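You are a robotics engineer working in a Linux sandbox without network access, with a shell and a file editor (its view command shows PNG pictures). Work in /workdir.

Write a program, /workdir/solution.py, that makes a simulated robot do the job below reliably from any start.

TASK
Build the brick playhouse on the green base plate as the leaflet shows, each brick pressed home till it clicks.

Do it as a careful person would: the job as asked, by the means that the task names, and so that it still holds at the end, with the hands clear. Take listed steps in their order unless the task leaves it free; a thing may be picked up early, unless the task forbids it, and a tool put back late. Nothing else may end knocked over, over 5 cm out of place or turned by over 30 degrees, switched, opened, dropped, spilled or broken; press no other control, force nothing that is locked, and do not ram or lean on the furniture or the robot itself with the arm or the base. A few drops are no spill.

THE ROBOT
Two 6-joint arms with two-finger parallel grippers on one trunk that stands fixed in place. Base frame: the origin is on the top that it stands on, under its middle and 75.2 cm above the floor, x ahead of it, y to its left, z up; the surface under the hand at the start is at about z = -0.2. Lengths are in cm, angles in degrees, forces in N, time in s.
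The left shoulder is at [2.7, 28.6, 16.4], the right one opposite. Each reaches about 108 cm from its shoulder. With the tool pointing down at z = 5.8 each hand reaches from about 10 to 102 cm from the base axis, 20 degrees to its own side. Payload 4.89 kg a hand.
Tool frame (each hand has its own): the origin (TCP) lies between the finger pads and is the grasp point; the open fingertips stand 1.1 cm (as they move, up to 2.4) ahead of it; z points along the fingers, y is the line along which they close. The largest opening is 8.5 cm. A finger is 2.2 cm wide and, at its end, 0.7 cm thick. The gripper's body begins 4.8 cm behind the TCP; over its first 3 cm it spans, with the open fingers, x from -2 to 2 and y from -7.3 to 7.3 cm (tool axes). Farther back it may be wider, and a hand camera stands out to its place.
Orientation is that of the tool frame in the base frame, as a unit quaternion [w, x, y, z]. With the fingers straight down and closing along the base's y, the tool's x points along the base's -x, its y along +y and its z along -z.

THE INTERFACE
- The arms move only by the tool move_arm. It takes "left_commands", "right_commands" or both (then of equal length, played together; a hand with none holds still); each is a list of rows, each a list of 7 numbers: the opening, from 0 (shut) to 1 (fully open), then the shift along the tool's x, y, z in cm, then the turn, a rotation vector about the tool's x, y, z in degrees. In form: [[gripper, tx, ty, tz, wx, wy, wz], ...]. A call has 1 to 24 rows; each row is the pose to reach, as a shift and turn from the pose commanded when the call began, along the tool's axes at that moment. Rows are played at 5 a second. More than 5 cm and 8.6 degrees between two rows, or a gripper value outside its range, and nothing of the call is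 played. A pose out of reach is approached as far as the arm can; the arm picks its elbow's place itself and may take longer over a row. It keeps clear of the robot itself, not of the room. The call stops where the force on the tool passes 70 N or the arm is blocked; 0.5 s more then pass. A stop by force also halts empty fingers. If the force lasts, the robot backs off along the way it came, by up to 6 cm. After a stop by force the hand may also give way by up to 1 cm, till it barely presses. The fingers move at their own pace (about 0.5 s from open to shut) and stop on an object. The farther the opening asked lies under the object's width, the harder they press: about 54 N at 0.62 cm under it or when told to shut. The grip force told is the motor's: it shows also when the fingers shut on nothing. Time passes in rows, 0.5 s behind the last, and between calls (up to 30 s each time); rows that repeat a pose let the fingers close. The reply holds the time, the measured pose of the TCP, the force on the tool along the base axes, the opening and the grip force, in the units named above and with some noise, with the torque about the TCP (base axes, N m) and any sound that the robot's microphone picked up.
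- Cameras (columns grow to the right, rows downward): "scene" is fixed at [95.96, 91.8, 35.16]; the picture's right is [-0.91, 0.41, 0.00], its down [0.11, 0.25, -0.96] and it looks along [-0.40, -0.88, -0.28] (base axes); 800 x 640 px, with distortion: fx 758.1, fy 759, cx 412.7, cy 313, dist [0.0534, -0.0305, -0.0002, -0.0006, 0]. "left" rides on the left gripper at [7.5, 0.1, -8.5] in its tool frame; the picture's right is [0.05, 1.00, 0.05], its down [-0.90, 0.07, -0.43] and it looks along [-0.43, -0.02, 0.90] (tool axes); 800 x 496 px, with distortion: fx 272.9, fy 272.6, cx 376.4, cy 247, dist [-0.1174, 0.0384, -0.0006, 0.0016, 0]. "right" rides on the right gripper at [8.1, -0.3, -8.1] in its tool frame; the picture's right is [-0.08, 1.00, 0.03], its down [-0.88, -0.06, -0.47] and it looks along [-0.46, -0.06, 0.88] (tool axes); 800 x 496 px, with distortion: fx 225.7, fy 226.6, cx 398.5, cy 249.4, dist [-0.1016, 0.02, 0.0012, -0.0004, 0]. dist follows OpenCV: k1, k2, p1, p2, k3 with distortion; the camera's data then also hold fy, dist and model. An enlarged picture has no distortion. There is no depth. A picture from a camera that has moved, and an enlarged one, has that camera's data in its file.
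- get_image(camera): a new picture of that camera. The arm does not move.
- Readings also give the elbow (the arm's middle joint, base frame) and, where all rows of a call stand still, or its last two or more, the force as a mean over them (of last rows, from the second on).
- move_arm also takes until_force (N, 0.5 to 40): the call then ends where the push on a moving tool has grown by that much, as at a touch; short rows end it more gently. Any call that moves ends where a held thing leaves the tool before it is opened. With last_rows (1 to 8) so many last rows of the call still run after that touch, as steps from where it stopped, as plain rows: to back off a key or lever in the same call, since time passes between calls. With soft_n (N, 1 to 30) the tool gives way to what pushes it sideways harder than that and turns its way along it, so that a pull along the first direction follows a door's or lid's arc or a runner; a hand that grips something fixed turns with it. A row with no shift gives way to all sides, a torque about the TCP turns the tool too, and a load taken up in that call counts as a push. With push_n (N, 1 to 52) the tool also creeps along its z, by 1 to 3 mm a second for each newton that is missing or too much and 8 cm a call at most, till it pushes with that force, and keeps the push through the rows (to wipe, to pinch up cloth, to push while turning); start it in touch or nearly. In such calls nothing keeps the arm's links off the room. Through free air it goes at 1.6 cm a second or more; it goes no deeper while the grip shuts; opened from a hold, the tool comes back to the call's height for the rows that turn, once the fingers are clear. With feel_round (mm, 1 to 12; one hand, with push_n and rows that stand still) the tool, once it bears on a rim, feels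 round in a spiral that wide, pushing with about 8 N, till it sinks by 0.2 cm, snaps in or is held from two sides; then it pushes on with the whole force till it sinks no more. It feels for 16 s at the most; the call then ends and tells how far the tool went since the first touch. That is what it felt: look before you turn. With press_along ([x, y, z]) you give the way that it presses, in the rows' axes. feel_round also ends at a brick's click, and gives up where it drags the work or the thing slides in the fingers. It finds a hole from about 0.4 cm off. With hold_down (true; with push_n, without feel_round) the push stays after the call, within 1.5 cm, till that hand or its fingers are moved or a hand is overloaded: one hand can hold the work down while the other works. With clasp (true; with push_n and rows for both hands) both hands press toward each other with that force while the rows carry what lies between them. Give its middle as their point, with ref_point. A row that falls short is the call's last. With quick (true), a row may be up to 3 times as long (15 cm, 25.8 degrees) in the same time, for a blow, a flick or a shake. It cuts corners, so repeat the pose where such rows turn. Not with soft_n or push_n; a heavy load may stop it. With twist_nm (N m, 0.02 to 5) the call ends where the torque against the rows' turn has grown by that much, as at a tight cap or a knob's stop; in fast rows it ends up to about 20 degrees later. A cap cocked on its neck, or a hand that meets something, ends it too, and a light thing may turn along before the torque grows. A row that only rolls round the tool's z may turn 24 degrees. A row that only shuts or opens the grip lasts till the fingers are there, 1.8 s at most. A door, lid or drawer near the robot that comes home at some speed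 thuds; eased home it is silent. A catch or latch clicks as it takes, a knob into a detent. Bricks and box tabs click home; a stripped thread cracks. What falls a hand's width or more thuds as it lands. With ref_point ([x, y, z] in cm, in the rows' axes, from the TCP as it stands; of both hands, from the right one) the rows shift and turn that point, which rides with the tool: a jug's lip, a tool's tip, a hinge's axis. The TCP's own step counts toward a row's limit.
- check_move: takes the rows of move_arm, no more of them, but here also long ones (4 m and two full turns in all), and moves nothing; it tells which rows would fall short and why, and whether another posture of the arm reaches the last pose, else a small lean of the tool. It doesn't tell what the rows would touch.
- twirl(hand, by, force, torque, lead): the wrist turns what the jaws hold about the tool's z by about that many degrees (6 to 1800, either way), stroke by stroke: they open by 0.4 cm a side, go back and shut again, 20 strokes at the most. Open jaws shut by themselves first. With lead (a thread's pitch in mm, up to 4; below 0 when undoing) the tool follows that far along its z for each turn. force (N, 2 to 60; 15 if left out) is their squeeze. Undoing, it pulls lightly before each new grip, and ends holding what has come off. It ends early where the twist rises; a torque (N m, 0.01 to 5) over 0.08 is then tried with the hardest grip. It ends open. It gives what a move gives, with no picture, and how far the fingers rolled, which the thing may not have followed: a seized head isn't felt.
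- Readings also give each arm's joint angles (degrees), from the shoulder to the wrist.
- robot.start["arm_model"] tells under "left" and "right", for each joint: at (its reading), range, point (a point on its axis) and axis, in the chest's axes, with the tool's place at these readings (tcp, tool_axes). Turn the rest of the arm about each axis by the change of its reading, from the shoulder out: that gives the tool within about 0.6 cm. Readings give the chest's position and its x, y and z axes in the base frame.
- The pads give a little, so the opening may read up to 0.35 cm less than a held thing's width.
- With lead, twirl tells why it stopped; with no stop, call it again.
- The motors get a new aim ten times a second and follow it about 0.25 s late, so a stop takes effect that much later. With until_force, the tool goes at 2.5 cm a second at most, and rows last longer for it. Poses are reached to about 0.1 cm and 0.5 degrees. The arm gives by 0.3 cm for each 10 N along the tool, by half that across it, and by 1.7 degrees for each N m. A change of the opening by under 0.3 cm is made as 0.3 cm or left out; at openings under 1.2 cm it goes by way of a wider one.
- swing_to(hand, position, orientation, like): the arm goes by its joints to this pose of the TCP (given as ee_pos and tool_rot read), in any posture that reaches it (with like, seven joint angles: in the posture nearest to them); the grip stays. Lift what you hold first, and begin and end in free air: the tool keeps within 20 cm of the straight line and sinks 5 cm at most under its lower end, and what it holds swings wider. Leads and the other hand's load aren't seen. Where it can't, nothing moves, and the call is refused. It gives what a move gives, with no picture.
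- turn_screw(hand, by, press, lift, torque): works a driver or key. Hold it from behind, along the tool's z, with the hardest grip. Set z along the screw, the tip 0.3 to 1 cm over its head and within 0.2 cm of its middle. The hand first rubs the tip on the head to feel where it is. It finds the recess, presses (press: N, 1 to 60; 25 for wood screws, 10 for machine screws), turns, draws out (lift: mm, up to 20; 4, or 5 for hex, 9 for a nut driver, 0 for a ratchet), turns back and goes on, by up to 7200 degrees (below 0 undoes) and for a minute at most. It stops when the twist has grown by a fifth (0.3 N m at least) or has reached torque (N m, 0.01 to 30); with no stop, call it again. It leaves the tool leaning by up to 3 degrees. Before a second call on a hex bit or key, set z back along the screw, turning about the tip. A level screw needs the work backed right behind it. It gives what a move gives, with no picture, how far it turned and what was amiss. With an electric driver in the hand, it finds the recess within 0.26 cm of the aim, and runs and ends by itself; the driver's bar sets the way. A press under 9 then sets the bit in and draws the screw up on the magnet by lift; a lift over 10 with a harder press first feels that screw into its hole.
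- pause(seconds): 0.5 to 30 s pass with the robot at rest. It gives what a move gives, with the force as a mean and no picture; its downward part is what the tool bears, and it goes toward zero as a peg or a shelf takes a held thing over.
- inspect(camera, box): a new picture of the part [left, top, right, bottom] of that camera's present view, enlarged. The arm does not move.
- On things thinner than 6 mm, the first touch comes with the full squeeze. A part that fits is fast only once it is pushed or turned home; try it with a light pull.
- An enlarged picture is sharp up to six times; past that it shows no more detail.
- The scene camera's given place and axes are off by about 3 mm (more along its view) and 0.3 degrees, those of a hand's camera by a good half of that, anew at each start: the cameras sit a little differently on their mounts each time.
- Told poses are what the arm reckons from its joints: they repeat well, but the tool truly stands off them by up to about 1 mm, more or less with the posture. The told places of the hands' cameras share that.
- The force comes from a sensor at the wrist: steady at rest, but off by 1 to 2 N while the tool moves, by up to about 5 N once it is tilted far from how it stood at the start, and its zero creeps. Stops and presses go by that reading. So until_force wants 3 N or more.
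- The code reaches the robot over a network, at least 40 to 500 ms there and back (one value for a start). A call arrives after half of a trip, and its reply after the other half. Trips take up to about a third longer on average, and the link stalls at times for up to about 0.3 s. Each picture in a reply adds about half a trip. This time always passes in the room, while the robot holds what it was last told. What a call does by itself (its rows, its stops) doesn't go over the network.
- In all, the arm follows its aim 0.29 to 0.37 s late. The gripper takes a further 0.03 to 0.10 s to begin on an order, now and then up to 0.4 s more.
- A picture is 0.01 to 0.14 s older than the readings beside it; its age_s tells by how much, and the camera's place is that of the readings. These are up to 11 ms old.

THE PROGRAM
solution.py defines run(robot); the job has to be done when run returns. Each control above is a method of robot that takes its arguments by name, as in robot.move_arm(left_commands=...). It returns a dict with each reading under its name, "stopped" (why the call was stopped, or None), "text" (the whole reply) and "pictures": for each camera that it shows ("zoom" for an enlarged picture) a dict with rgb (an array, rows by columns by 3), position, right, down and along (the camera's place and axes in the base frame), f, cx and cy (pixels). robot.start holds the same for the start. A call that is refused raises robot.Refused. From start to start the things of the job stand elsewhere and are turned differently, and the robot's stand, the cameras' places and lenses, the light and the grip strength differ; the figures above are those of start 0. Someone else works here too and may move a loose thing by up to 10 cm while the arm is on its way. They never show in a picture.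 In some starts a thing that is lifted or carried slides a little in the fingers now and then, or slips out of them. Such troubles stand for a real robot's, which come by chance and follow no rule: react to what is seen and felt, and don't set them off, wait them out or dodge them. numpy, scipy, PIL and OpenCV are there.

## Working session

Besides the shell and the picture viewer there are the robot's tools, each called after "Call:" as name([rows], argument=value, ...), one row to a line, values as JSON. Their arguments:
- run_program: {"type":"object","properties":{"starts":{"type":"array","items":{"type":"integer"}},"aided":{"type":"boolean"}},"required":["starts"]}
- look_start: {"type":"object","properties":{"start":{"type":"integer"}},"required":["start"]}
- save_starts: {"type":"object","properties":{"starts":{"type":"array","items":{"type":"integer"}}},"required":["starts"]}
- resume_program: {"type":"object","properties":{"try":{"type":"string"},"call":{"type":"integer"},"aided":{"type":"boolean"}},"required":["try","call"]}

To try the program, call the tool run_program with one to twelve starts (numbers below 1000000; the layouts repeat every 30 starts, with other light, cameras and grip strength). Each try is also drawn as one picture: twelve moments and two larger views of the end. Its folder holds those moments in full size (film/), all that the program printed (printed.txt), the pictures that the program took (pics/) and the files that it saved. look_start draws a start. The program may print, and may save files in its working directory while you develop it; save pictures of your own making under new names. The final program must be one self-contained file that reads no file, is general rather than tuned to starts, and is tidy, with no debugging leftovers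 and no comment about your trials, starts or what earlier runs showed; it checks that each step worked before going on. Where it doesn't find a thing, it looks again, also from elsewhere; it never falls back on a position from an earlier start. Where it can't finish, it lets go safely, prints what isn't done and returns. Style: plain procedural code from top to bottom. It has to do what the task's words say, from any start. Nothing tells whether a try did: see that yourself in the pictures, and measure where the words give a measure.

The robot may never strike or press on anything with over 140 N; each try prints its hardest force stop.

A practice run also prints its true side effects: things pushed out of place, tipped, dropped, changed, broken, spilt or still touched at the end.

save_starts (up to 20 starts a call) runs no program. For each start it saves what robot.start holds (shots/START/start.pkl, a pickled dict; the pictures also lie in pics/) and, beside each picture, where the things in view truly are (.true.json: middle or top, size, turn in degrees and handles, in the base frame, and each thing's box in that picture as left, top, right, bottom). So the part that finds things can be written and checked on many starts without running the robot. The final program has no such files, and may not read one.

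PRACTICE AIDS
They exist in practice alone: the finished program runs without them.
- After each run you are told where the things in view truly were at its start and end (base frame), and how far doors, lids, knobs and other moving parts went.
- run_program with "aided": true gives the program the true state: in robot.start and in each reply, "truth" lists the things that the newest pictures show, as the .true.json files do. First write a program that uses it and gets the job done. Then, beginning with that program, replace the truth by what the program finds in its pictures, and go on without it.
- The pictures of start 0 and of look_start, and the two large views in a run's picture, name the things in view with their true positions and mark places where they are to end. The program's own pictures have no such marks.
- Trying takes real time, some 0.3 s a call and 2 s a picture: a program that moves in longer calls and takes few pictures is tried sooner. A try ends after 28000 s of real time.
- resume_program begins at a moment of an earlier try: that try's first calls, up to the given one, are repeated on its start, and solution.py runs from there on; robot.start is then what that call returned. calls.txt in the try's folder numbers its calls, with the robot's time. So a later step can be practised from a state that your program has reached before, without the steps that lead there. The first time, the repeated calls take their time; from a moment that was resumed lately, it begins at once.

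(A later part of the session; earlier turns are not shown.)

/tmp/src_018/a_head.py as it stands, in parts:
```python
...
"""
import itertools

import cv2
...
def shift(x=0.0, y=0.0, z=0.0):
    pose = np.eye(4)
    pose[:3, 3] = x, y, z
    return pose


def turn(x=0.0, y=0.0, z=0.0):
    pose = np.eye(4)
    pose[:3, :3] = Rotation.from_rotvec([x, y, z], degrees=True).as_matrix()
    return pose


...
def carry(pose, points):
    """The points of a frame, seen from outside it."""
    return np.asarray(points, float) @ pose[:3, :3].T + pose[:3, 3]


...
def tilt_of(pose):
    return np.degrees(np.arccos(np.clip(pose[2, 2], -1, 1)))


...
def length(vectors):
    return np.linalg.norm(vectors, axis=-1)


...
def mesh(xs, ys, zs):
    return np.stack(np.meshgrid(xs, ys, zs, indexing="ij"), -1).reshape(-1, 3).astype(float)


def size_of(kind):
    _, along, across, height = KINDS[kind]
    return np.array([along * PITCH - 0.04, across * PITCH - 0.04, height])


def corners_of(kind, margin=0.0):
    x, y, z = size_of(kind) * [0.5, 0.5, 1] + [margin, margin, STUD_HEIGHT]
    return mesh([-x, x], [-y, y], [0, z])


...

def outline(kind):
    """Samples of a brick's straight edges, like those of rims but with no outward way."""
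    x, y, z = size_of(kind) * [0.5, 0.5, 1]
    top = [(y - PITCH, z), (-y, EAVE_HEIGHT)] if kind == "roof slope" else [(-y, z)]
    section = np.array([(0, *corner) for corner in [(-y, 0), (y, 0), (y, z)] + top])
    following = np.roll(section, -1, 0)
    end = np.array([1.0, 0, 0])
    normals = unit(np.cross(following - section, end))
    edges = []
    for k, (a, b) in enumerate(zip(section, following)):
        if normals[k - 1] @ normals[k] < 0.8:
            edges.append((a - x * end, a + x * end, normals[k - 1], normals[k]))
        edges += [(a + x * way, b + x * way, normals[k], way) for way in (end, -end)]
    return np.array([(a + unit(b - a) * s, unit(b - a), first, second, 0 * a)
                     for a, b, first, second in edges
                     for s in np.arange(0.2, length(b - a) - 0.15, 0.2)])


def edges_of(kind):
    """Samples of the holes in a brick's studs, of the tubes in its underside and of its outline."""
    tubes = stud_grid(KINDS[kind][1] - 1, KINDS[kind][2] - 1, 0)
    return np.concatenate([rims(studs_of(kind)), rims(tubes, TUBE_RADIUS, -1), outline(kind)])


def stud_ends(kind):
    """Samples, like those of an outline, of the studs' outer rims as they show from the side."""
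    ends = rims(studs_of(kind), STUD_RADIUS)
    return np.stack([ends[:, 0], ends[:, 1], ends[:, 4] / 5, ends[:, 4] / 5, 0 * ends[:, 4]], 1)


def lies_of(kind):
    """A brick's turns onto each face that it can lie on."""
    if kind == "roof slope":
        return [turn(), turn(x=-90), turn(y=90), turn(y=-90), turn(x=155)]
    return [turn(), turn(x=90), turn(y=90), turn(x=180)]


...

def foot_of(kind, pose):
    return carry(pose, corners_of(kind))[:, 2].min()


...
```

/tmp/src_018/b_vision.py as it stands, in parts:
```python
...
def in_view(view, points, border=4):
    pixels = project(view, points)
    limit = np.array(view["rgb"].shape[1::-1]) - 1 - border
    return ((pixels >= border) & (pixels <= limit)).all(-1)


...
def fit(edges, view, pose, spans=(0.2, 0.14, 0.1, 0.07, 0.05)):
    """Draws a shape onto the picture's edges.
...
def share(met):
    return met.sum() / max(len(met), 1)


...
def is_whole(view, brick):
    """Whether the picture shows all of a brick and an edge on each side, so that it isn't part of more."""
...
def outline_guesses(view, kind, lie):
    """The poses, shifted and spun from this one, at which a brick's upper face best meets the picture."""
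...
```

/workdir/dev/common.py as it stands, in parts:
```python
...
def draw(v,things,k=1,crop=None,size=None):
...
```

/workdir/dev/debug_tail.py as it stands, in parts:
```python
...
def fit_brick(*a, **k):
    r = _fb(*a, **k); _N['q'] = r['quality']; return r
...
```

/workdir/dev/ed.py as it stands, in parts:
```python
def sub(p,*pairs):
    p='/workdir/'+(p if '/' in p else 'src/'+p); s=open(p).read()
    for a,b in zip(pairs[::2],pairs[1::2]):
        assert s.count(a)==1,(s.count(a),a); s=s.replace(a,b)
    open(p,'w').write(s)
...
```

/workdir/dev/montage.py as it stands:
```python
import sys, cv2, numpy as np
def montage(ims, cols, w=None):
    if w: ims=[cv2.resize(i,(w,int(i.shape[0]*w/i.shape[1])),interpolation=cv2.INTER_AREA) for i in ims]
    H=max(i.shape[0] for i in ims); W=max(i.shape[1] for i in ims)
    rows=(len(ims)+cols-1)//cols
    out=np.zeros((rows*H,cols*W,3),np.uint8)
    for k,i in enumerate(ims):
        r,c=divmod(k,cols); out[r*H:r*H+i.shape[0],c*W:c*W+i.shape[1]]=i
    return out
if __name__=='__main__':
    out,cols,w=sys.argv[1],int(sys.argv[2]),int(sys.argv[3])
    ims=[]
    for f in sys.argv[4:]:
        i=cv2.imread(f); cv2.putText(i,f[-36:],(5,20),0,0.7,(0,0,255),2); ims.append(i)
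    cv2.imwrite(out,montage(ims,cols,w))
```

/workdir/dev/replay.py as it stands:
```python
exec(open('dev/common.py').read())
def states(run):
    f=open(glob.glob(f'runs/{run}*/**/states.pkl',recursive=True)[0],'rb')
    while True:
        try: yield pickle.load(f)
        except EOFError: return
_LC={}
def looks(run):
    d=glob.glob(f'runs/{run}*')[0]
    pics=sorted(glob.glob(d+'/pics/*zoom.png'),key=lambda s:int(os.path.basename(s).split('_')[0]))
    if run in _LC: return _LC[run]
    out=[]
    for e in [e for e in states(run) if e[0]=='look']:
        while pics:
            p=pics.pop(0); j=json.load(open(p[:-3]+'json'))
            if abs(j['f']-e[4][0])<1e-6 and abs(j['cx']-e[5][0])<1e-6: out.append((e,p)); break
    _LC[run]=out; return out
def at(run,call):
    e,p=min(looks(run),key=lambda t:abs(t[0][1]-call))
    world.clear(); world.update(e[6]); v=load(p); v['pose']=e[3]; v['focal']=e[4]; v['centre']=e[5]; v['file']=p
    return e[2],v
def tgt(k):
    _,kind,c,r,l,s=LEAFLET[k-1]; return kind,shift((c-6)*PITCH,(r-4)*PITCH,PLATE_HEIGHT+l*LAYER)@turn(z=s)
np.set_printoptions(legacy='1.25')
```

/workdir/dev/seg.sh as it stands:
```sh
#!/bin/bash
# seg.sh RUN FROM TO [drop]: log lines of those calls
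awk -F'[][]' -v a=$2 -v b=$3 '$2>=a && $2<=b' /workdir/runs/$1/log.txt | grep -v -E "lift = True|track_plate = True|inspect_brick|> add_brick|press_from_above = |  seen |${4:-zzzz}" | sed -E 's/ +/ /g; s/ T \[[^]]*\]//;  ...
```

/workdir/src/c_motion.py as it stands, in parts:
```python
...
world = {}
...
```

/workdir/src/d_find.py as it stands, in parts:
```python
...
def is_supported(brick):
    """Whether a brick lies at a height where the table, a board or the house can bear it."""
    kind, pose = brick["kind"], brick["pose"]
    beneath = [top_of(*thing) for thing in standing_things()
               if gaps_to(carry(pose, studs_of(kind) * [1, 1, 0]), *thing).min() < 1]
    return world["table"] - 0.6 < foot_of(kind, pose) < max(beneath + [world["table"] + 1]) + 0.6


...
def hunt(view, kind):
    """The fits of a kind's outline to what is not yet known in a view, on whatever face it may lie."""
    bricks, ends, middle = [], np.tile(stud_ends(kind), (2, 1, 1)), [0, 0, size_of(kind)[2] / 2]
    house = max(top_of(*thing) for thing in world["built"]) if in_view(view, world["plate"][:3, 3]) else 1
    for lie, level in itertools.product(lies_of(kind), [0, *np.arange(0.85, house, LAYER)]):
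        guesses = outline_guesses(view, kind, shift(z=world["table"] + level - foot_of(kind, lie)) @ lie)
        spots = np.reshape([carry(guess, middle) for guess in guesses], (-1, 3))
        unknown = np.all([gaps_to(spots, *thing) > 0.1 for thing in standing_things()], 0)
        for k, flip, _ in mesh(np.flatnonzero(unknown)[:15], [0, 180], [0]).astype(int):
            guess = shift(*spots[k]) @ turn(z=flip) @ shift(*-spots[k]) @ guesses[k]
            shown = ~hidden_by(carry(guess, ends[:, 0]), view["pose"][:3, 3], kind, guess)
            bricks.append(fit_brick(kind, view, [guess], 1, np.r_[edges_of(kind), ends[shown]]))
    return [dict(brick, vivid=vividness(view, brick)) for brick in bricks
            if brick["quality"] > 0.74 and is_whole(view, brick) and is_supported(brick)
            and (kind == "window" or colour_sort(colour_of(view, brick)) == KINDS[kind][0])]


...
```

```bash
cd /workdir && ls runs/019_start9/pics | awk -F_ '$1>=440 && $1<=452' | grep png | tr '\n' ' '; ls runs/019_start11/pics | awk -F_ '$1>=150 && $1<=162' | grep png| tr '\n' ' '; python3 - <<'E'
from PIL import Image
import glob
fs=['runs/019_start9/pics/359_zoom.png','runs/019_start9/pics/361_zoom.png']+sorted(glob.glob('runs/019_start9/pics/44[0-4]_zoom.png'))[:2]
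ims=[Image.open(f).convert('RGB') for f in fs]; print(fs,[i.size for i in ims])
w=max(i.width for i in ims);h=max(i.height for i in ims)
m=Image.new('RGB',(2*w,2*h))
for k,i in enumerate(ims): m.paste(i,((k%2)*w,(k//2)*h))
m.save('dev/m1.png')
E
```

```text
440_zoom.png 442_zoom.png 443_zoom.png 445_zoom.png 446_zoom.png 449_zoom.png 451_zoom.png 154_scene.png 162_zoom.png ['runs/019_start9/pics/359_zoom.png', 'runs/019_start9/pics/361_zoom.png', 'runs/019_start9/pics/440_zoom.png', 'runs/019_start9/pics/442_zoom.png'] [(800, 499), (800, 499), (800, 499), (800, 499)]
```

View /workdir/dev/m1.png

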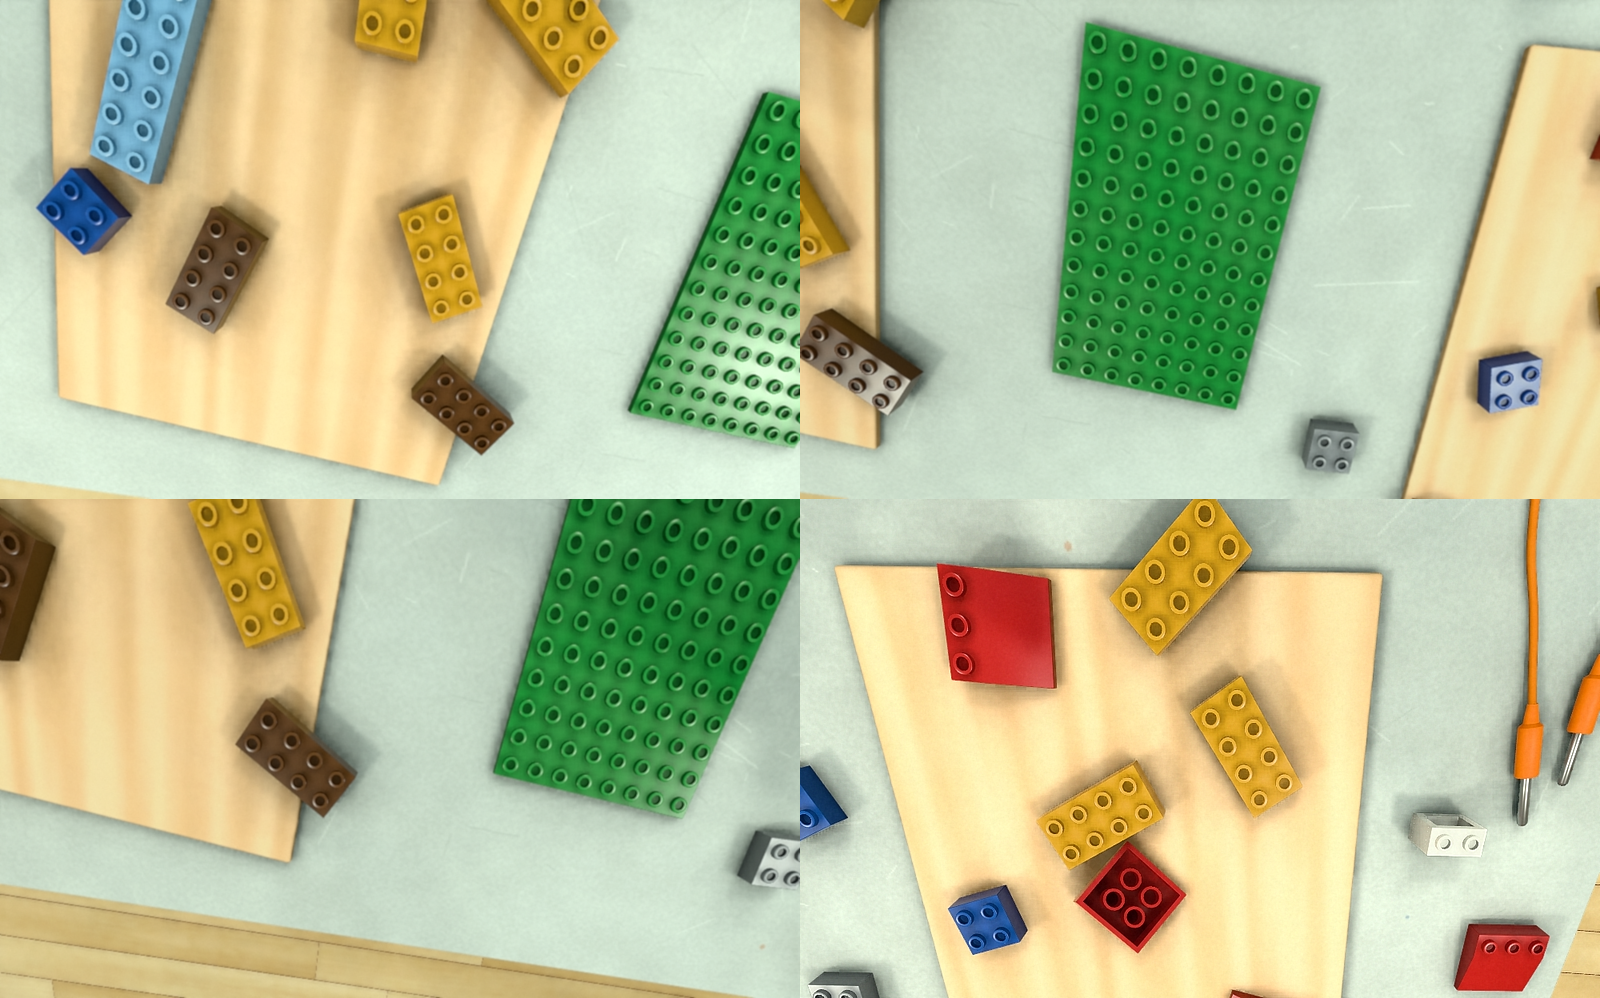

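```bash
cd /workdir && cat dev/common.py; cat > dev/t20.py <<'E'
exec(open('dev/replay.py').read())
run='019_start9'
ims=[]
for call,spot in ((361,(67.3,22.8,1.0)),(363,(67.3,22.8,1.0)),(442,(55.9,20.1,1.0)),(444,(55.9,20.1,1.0))):
    hand,v=at(run,call); kind='roof slope'; print(call,v['file'],world['table'], in_view(v,np.array(spot)))
    ends=np.tile(stud_ends(kind),(2,1,1)); middle=[0,0,size_of(kind)[2]/2]
    res=[]
    for lie in lies_of(kind)[-1:]:
        for level in (0,.85):
            gs=outline_guesses(v,kind,shift(z=world['table']+level-foot_of(kind,lie))@lie)
            for k,g in enumerate(gs):
                sp=carry(g,middle)
                if length(sp[:2]-spot[:2])<2.5:
                    for flip in (0,90,180,270):
                        gg=shift(*sp)@turn(z=flip)@shift(*-sp)@g
                        b=fit_brick(kind,v,[gg],1)
                        print(level,k,flip,np.round(sp,1),'q',round(b['quality'],2),np.round(carry(b['pose'],middle),1),round(tilt_of(b['pose'])),'whole',is_whole(v,b),'sup',is_supported(b),round(foot_of(kind,b['pose']),2))
E
python3 dev/t20.py
```

```text
import sys,json,glob,time,pickle,os; sys.path.insert(0,'dev')
for f in sorted(glob.glob('src/*.py')): exec(compile(open(f).read(),f,'exec'))
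from montage import montage
np.set_printoptions(suppress=True,precision=2,linewidth=200)
def load(f,fix=np.eye(4)):
    f=f.replace('.png',''); p=json.load(open(f+'.json')); p['rgb']=cv2.imread(f+'.png')[...,::-1].copy(); return make_view(p,camera_pose(p)@fix)
def draw(v,things,k=1,crop=None,size=None):
    im=v['rgb'][...,::-1]; o=np.zeros(2)
    if crop is not None:
        u=project(v,crop); c=(u.min(0)+u.max(0))/2; r=np.ptp(u,axis=0).max()/2; o=c-r; k=size/(2*r)
        im=cv2.warpAffine(im,np.array([[k,0,-o[0]*k],[0,k,-o[1]*k]]),(size,size),flags=cv2.INTER_CUBIC)
    else: im=cv2.warpAffine(im,np.array([[k,0,0],[0,k,0.]]),(int(im.shape[1]*k),int(im.shape[0]*k)),flags=cv2.INTER_CUBIC)
    for b in things:
        for u in (project(v,visible_edges(edges_of(b['kind']),v,b['pose'])[0])-o)*k: cv2.circle(im,tuple((u*16).round().astype(int)),12,(255,0,255) if b['kind']!='roof slope' else (255,255,0),-1,cv2.LINE_AA,4)
    return im
def truth(s):
    T={}
    for c in ['scene','left','right']:
        for t in json.load(open(f'shots/{s%30}/pics/000_{c}.true.json'))['things']: T[(t['name'],tuple(t['centre']))]=t
    return list(T.values())
361 runs/019_start9/pics/410_zoom.png -0.39000000000000007 True
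0 16 0 [67.5 21.9  1.9] q 0.06 [67.4 22.   1.9] 158 whole False sup True -0.5
0 16 90 [67.5 21.9  1.9] q 0.0 [67.5 21.9  1.9] 155 whole False sup True -0.39
0 16 180 [67.5 21.9  1.9] q 0.06 [67.4 22.   1.9] 157 whole False sup True -0.57
0 16 270 [67.5 21.9  1.9] q 0.1 [67.6 21.9  2. ] 155 whole False sup True -0.33
0 24 0 [67.4 23.3  1.9] q 0.12 [67.9 23.3  1.1] 151 whole False sup False -1.73
0 24 90 [67.4 23.3  1.9] q 0.1 [67.6 23.1  2. ] 161 whole False sup True -0.16
0 24 180 [67.4 23.3  1.9] q 0.05 [67.6 23.2  1.6] 153 whole False sup True -0.85
0 24 270 [67.4 23.3  1.9] q 0.13 [67.6 23.2  1.9] 157 whole False sup True -0.33
0 35 0 [67.4 20.7  1.9] q 0.0 [67.4 20.7  1.9] 155 whole False sup True -0.4
0 35 90 [67.4 20.7  1.9] q 0.07 [67.5 20.8  1.9] 157 whole False sup True -0.48
0 35 180 [67.4 20.7  1.9] q 0.0 [67.4 20.7  1.9] 155 whole False sup True -0.39
0 35 270 [67.4 20.7  1.9] q 0.08 [67.4 20.9  2. ] 159 whole False sup True -0.26
0.85 16 0 [67.1 21.9  2.7] q 0.08 [67.1 22.1  2.8] 146 whole False sup True -0.18
0.85 16 90 [67.1 21.9  2.7] q 0.0 [67.1 21.9  2.7] 155 whole False sup True 0.46
0.85 16 180 [67.1 21.9  2.7] q 0.06 [67.  22.   2.9] 159 whole False sup True 0.67
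0.85 16 270 [67.1 21.9  2.7] q 0.1 [67.2 21.9  2.8] 155 whole False sup True 0.52
0.85 25 0 [67.  23.3  2.7] q 0.14 [67.2 23.5  2.4] 158 whole False sup True 0.17
0.85 25 90 [67.  23.3  2.7] q 0.11 [67.2 23.1  2.8] 161 whole False sup True 0.65
0.85 25 180 [67.  23.3  2.7] q 0.06 [67.  23.3  2.9] 155 whole False sup True 0.48
0.85 25 270 [67.  23.3  2.7] q 0.16 [67.1 23.2  2.8] 158 whole False sup True 0.58
0.85 28 0 [67.  20.8  2.7] q 0.0 [66.9 20.7  2.7] 155 whole False sup True 0.46
0.85 28 90 [67.  20.8  2.7] q 0.07 [67.1 20.6  2.8] 158 whole False sup True 0.46
0.85 28 180 [67.  20.8  2.7] q 0.0 [67.  20.7  2.7] 155 whole False sup True 0.46
0.85 28 270 [67.  20.8  2.7] q 0.09 [67.1 20.7  2.8] 157 whole False sup True 0.3
363 runs/019_start9/pics/412_zoom.png -0.39000000000000007 True
0 5 0 [68.1 21.   1.9] q 0.11 [68.2 20.9  2. ] 146 whole False sup True -0.93
0 5 90 [68.1 21.   1.9] q 0.07 [68.1 21.4  1.9] 153 whole False sup True -0.41
0 5 180 [68.1 21.   1.9] q 0.12 [68.2 20.9  2. ] 148 whole False sup True -0.87
0 5 270 [68.1 21.   1.9] q 0.08 [68.2 21.1  1.9] 156 whole False sup True -0.35
0 24 0 [68.  23.3  1.9] q 0.13 [68.2 23.4  1.5] 156 whole False sup True -0.97
0 24 90 [68.  23.3  1.9] q 0.12 [68.1 23.1  1.9] 159 whole False sup True -0.28
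0 24 180 [68.  23.3  1.9] q 0.05 [68.  23.2  2. ] 154 whole False sup True -0.43
0 24 270 [68.  23.3  1.9] q 0.11 [68.  23.2  1.7] 150 whole False sup True -0.73
0 33 0 [67.9 20.6  1.9] q 0.0 [67.9 20.6  1.9] 155 whole False sup True -0.39
0 33 90 [67.9 20.6  1.9] q 0.1 [68.2 20.2  2. ] 153 whole False sup True -0.55
0 33 180 [67.9 20.6  1.9] q 0.08 [68.1 20.9  2. ] 153 whole False sup True -0.4
0 33 270 [67.9 20.6  1.9] q 0.12 [68.2 20.7  2. ] 150 whole False sup True -0.8
0.85 4 0 [67.9 21.   2.7] q 0.11 [68.  21.   2.8] 146 whole False sup True -0.08
0.85 4 90 [67.9 21.   2.7] q 0.08 [67.9 21.3  2.8] 154 whole False sup True 0.44
0.85 4 180 [67.9 21.   2.7] q 0.12 [68.  20.9  2.8] 147 whole False sup True -0.04
0.85 4 270 [67.9 21.   2.7] q 0.08 [68.  21.   2.8] 156 whole False sup True 0.5
0.85 17 0 [67.9 22.4  2.7] q 0.13 [67.9 22.5  3. ] 157 whole False sup True 0.43
0.85 17 90 [67.9 22.4  2.7] q 0.11 [67.9 22.5  2.8] 156 whole False sup True 0.46
0.85 17 180 [67.9 22.4  2.7] q 0.14 [68.  22.5  2.8] 146 whole False sup True -0.09
0.85 17 270 [67.9 22.4  2.7] q 0.11 [67.9 22.7  2.8] 153 whole False sup True 0.25
0.85 21 0 [67.7 20.8  2.7] q 0.0 [67.7 20.8  2.7] 155 whole False sup True 0.46
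0.85 21 90 [67.7 20.8  2.7] q 0.1 [67.9 20.3  2.8] 154 whole False sup True 0.3
0.85 21 180 [67.7 20.8  2.7] q 0.09 [67.9 20.8  2.8] 153 whole False sup True 0.48
0.85 21 270 [67.7 20.8  2.7] q 0.12 [68.  20.7  2.8] 149 whole False sup True 0.03
442 runs/019_start9/pics/496_zoom.png -0.39000000000000007 True
0 0 0 [55.7 20.9  1.9] q 0.56 [55.7 20.8  1.5] 157 whole True sup True -0.78
0 0 90 [55.7 20.9  1.9] q 0.38 [55.6 21.1  2.3] 152 whole True sup True -0.1
0 0 180 [55.7 20.9  1.9] q 0.43 [55.6 20.9  1.9] 161 whole True sup True -0.23
0 0 270 [55.7 20.9  1.9] q 0.53 [55.7 21.   2.2] 152 whole True sup True -0.22
0.85 0 0 [55.7 21.3  2.7] q 0.49 [55.6 21.2  2.5] 161 whole True sup True 0.26
0.85 0 90 [55.7 21.3  2.7] q 0.36 [55.6 21.2  3. ] 156 whole True sup True 0.76
0.85 0 180 [55.7 21.3  2.7] q 0.44 [55.7 21.2  2.7] 152 whole False sup True 0.27
0.85 0 270 [55.7 21.3  2.7] q 0.51 [55.6 21.1  2.4] 154 whole True sup True 0.01
444 runs/019_start9/pics/498_zoom.png -0.39000000000000007 True
0 0 0 [55.1 20.4  1.9] q 0.61 [55.2 20.3  1.4] 157 whole True sup True -0.82
0 0 90 [55.1 20.4  1.9] q 0.45 [55.1 20.5  2.5] 153 whole True sup True 0.09
0 0 180 [55.1 20.4  1.9] q 0.35 [55.  20.5  2.4] 154 whole True sup True 0.03
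0 0 270 [55.1 20.4  1.9] q 0.41 [55.1 20.5  2.2] 151 whole True sup True -0.22
0 49 0 [53.4 19.8  1.9] q 0.32 [53.5 19.8  2. ] 156 whole False sup True -0.32
0 49 90 [53.4 19.8  1.9] q 0.36 [53.5 19.8  1.4] 161 whole False sup True -0.7
0 49 180 [53.4 19.8  1.9] q 0.33 [53.6 19.8  1.7] 153 whole True sup True -0.74
0 49 270 [53.4 19.8  1.9] q 0.37 [53.5 19.6  1.5] 149 whole True sup False -1.09
0.85 0 0 [55.  20.6  2.7] q 0.58 [55.1 20.4  2.2] 154 whole True sup True -0.26
0.85 0 90 [55.  20.6  2.7] q 0.45 [54.9 20.6  3. ] 152 whole True sup True 0.61
0.85 0 180 [55.  20.6  2.7] q 0.43 [55.  20.7  3. ] 153 whole True sup True 0.57
0.85 0 270 [55.  20.6  2.7] q 0.42 [55.1 20.7  3.1] 153 whole True sup True 0.47
```

```bash
cd /workdir && cat > dev/t21.py <<'E'
exec(open('dev/replay.py').read())
run='019_start9'
ims=[]
for call,spot in ((361,(55.9,20.1,1.0)),(363,(55.9,20.1,1.0)),(442,(55.9,20.1,1.0)),(444,(55.9,20.1,1.0)),(442,(67.3,22.8,1.0)),(444,(67.3,22.8,1.0))):
    hand,v=at(run,call); kind='roof slope'; print(call,v['file'],world['table'], in_view(v,np.array(spot)))
    middle=[0,0,size_of(kind)[2]/2]
    res=[]
    lie=lies_of(kind)[-1]
    for level in (0,.85):
        gs=outline_guesses(v,kind,shift(z=world['table']+level-foot_of(kind,lie))@lie)
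        for k,g in enumerate(gs):
            sp=carry(g,middle)
            if length(sp[:2]-spot[:2])<2.5:
                for flip in (0,90,180,270):
                    gg=shift(*sp)@turn(z=flip)@shift(*-sp)@g
                    b=fit_brick(kind,v,[gg],1)
                    for _ in range(2): b=fit_brick(kind,v,[b['pose']],1)
                    res.append(b)
    if not res: continue
    b=max(res,key=lambda b:b['quality']); p,r,l=fit(edges_of(kind),v,b['pose'])
    print(b['quality'],share(r),share(l),carry(b['pose'],middle),tilt_of(b['pose']),foot_of(kind,b['pose']))
    ims.append(draw(v,[b],crop=np.array(spot)+mesh([-4,4],[-4,4],[0]),size=500))
cv2.imwrite('dev/m1.png',np.vstack([np.hstack(ims[:3]),np.hstack((ims[3:]+ims)[:3])]))
E
python3 dev/t21.py
```

```text
361 runs/019_start9/pics/410_zoom.png -0.39000000000000007 True
0.6754532442748091 0.65625 0.7022900763358778 [55.3  20.58  0.63] 166.17748143215252 -1.4906115500368455
363 runs/019_start9/pics/412_zoom.png -0.39000000000000007 False
0.5975490196078431 0.5333333333333333 0.7352941176470589 [56.45 20.45  2.4 ] 162.3978022200342 0.29042979026226057
442 runs/019_start9/pics/496_zoom.png -0.39000000000000007 True
0.5466746794871795 0.421875 0.6410256410256411 [55.73 20.71  1.32] 157.66997873773772 -0.9165276508687237
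444 runs/019_start9/pics/498_zoom.png -0.39000000000000007 True
0.6647185114503817 0.703125 0.6106870229007634 [55.25 20.19  1.52] 153.94705354561648 -1.1303997990622383
442 runs/019_start9/pics/496_zoom.png -0.39000000000000007 True
0.9871794871794872 1.0 0.9743589743589743 [67.25 22.79  1.1 ] 155.17539034113838 -1.1706925440245324
444 runs/019_start9/pics/498_zoom.png -0.39000000000000007 True
0.9967948717948718 1.0 0.9871794871794872 [67.24 22.76  1.11] 155.19284207759378 -1.1724149270819266
```

View /workdir/dev/m1.png

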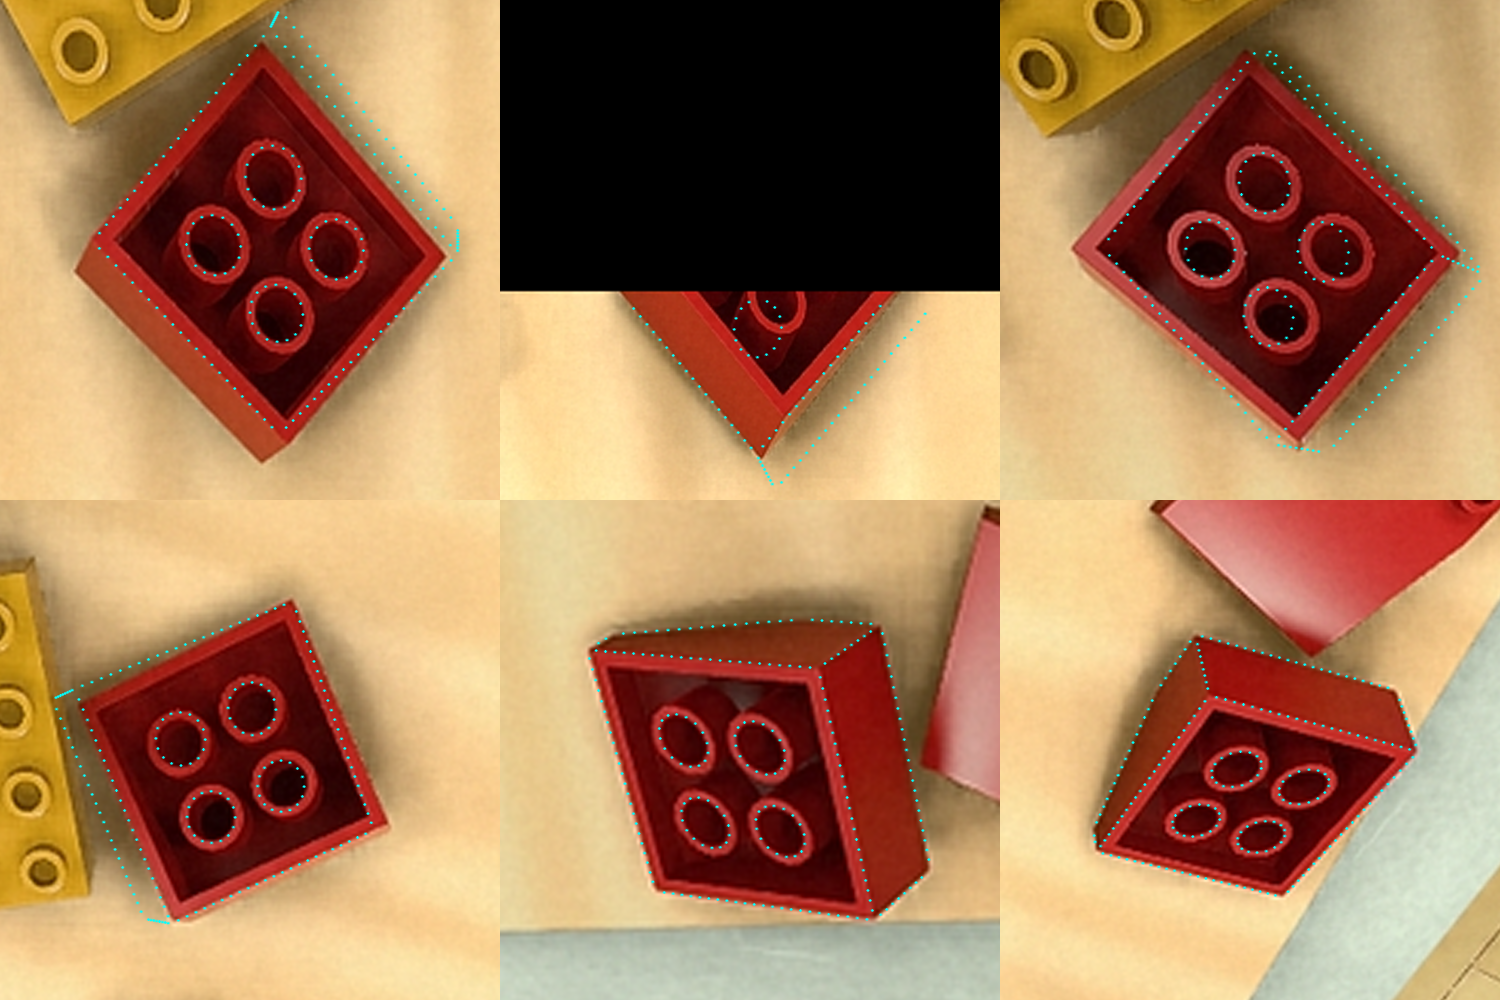

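```bash
cd /workdir && cat dev/ed.py; grep -n "foot_of\|top_of" src/*.py | cut -c1-160; python3 - <<'E'
exec(open('dev/ed.py').read())
sub('src/a_head.py','''def foot_of(kind, pose):
    return carry(pose, corners_of(kind))[:, 2].min()''','''def foot_of(kind, pose):
    return carry(pose, np.r_[outline(kind), stud_ends(kind)][:, 0])[:, 2].min()''')
sub('src/a_head.py','''def outline(kind):''','''@functools.cache
def outline(kind):''')
sub('src/a_head.py','''import itertools
''','''import functools
import itertools
''')
sub('src/d_find.py','''        for k, flip, _ in mesh(np.flatnonzero(unknown)[:15], [0, 180], [0]).astype(int):''','''        flips = range(0, 360, 90 if kind == "roof slope" else 180)
        for k, flip in itertools.product(np.flatnonzero(unknown)[:15], flips):''')
E
python3 --version; cat > dev/t20.py <<'E'
exec(open('dev/replay.py').read())
for run,kind,calls in (('019_start9','roof slope',(361,365,367,442,444,446)),('019_start9','yellow 2x4',(151,153,155,157,159,161,163,165)),('019_start11','yellow 2x4',(149,151,153,155,157,159))):
  for call in calls:
    hand,v=at(run,call); t=time.time(); r=sorted(hunt(v,kind),key=lambda b:-b['quality'])
    print(run,call,v['file'][-12:],round(time.time()-t,1),[(round(b['quality'],2),np.round(b['pose'][:3,3],1),round(tilt_of(b['pose']))) for b in r[:3]])
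E
python3 dev/t20.py; W=200 dev/seg.sh 019_start11 140 160 loose;  W=200 dev/seg.sh 019_start13 190 200
```

```text
def sub(p,*pairs):
    p='/workdir/'+(p if '/' in p else 'src/'+p); s=open(p).read()
    for a,b in zip(pairs[::2],pairs[1::2]):
        assert s.count(a)==1,(s.count(a),a); s=s.replace(a,b)
    open(p,'w').write(s)
def fn(p,name,text):
    """replace the top-level function `name` by text"""
    import re
    p='/workdir/'+(p if '/' in p else 'src/'+p); s=open(p).read()
    a=s.index('\ndef '+name+'(')+1; m=re.search(r'\n\n\n(?=\S)',s[a:]); b=a+m.end() if m else len(s)
    t=text.strip('\n'); open(p,'w').write(s[:a]+((t+('\n\n\n' if m else '\n\n')) if t else '')+s[b:])
src/a_head.py:206:def top_of(kind, pose):
src/a_head.py:210:def foot_of(kind, pose):
src/c_motion.py:176:    tops = [top_of(*thing) for thing in standing_things() if length(way - thing[1][:2, 3]).min() < 14]
src/c_motion.py:177:    hanging = 2.5 if load is None else max(pose[2, 3] - foot_of(load["kind"], pose @ load["held"])
src/d_find.py:206:    beneath = [top_of(*thing) for thing in standing_things()
src/d_find.py:208:    return world["table"] - 0.6 < foot_of(kind, pose) < max(beneath + [world["table"] + 1]) + 0.6
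src/d_find.py:254:    house = max(top_of(*thing) for thing in world["built"]) if in_view(view, world["plate"][:3, 3]) else 1
src/d_find.py:256:        guesses = outline_guesses(view, kind, shift(z=world["table"] + level - foot_of(kind, lie)) @ lie)
src/f_set.py:38:    depth = top_of(pick["brick"]["kind"], inverse(pick["tips"]))
src/f_set.py:160:    return aside, max([top_of(*thing) - target[2, 3] for thing in near] + [1.0]) + 1.0
src/f_set.py:183:    over_all = max(top_of(*thing) for thing in world["built"]) + 1 - target[2, 3]
src/g_turn.py:63:            pose = shift(*spot[:2], world["table"] - foot_of(kind, pose)) @ pose
Python 3.13.15
019_start9 361 410_zoom.png 12.0 [(1.0, array([55.5, 20.5,  2. ]), 155)]
019_start9 365 414_zoom.png 11.7 []
019_start9 367 416_zoom.png 10.2 [(0.97, array([55.5, 20.5,  2. ]), 155), (0.97, array([55.5, 20.5,  2. ]), 155), (0.84, array([48.8, 18.9,  3.7]), 91)]
019_start9 442 496_zoom.png 11.0 [(0.99, array([67.3, 22.4,  2. ]), 155), (0.99, array([67.3, 22.4,  2. ]), 155), (0.82, array([67.2, 22.4,  2.2]), 155)]
019_start9 444 498_zoom.png 15.1 [(1.0, array([67.3, 22.4,  2. ]), 155), (1.0, array([67.3, 22.4,  2. ]), 155), (0.99, array([67.3, 22.4,  2. ]), 155)]
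019_start9 446 500_zoom.png 13.8 [(0.94, array([55.5, 20.5,  2. ]), 155), (0.81, array([52.5, 18.7,  2.9]), 91)]
019_start9 151 186_zoom.png 8.6 [(0.95, array([55.6, 19.1,  3.2]), 160), (0.93, array([55.6, 19.2,  3.1]), 163), (0.75, array([54.4, 17.2,  4.3]), 88)]
019_start9 153 189_zoom.png 7.2 [(0.87, array([55.5, 19.1,  2.2]), 168), (0.86, array([55.5, 19.1,  2.3]), 168), (0.81, array([55.3, 18. ,  2.9]), 87)]
019_start9 155 191_zoom.png 9.4 [(0.86, array([56.5, 28.9,  3.2]), 90), (0.8, array([56.4, 20.8,  3.7]), 88), (0.78, array([56.9, 27.8,  4.1]), 90)]
019_start9 157 194_zoom.png 9.5 []
019_start9 159 196_zoom.png 7.6 []
019_start9 161 199_zoom.png 7.1 [(0.79, array([41.3, 23.3,  3.6]), 90), (0.76, array([41.5, 23.1,  4.6]), 91)]
019_start9 163 201_zoom.png 9.8 []
019_start9 165 204_zoom.png 9.2 [(0.77, array([55.8, 19.7,  2.1]), 94), (0.75, array([56. , 19.8,  1.1]), 94)]
019_start11 149 182_zoom.png 6.9 [(0.83, array([50. , 21.6,  1.8]), 86)]
019_start11 151 185_zoom.png 7.6 [(0.82, array([49.6, 23.2,  3.4]), 91)]
019_start11 153 187_zoom.png 8.2 [(0.75, array([50. , 20.8,  4. ]), 91)]
019_start11 155 190_zoom.png 6.1 []
019_start11 157 192_zoom.png 6.6 []
019_start11 159 195_zoom.png 6.9 []
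[140] move l 4 [51.54 49.75 3.01]y13.6t[ 0.3 -25.8] F [-1.0, 0.3, -0.4] gap 4.17
[140] reach_round = True 
[143] take = True 
[143] > lay_down (left, [51. 30. 2.43]y90.0t[ 0. -83.5])
[144] move l [50.97 27.26 6.31]y-90.2t[-0. 58.1] F [2.7, 2.9, -0.8] gap 3.16
[145] move l 4 [50.93 27.3 4.31]y-90.1t[ 0. 58.1] F [2.3, 3.6, -0.2] gap 3.16 row 16 
[146] move l [50.93 27.3 4.31]y-90.1t[ 0. 58.1] F [2.4, 3.2, -0.8] gap 3.75
[147] move l [50.94 23.47 6.7 ]y-90.1t[ 0. 58.1] F [2.7, 3.1, -1.2] gap 3.75
[147] > find_again (left, yellow 2x4, [50.93 27.3 4.31])
[149] > track_down (view, yellow 2x4)
[153] track_down = None 
[155] > track_down (view, yellow 2x4)
[155] track_down = None 
[157] > track_down (view, yellow 2x4)
[157] track_down = None 
[159] > track_down (view, yellow 2x4)
[159] track_down = None 
[159] find_again = None 
[159] lay_down = None 
[159] LAID yellow 2x4 [51. 30. 2.43]y90.0t[ 0. -83.5]
[159] STATE yellow 2x4 [] missing {'yellow 2x4'}
[191] watch_stand False [28.2 1. 0. ]y1.8t[0. 0.]
[191] take = True 
[193] DROPPED window [ 51. -48. 0.34]
[193] > find_again (right, window, [ 51. -48. 0.34])
[195] > track_down (view, window)
[197] track_down = None 
[197] loose window [ 51.57 -48.74 0.62]y-92.8t[89.4 -0.5] q0.99 v21
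[197] find_again = None 
[197] STATE window [89] missing set()
[197] > lay_better (window [ 51.57 -48.74 0.62]y-92.8t[89.4 -0.5] q0.99 v21, [0. 0. 0.64]y0.0t[0. 0.])
[197] lay_better = False 
[197] pick(left yellow 2x6 [55.64 35.03 0.71]y-66.5t[-0. -0.2] q1.00 v127 tips[-0. 0. 0.92]y180.0t[0. 0.] w3.2 gap4.2 c-0.4) 
```

```bash
cd /workdir && python3 - <<'E'
from PIL import Image
fs=['runs/019_start9/pics/186_zoom.png','runs/019_start9/pics/189_zoom.png','runs/019_start11/pics/182_zoom.png','runs/019_start11/pics/185_zoom.png']
ims=[Image.open(f).convert('RGB') for f in fs]
w=max(i.width for i in ims);h=max(i.height for i in ims)
m=Image.new('RGB',(2*w,2*h))
for k,i in enumerate(ims): m.paste(i,((k%2)*w,(k//2)*h))
m.save('dev/m1.png')
E
```

```text
(no output)
```

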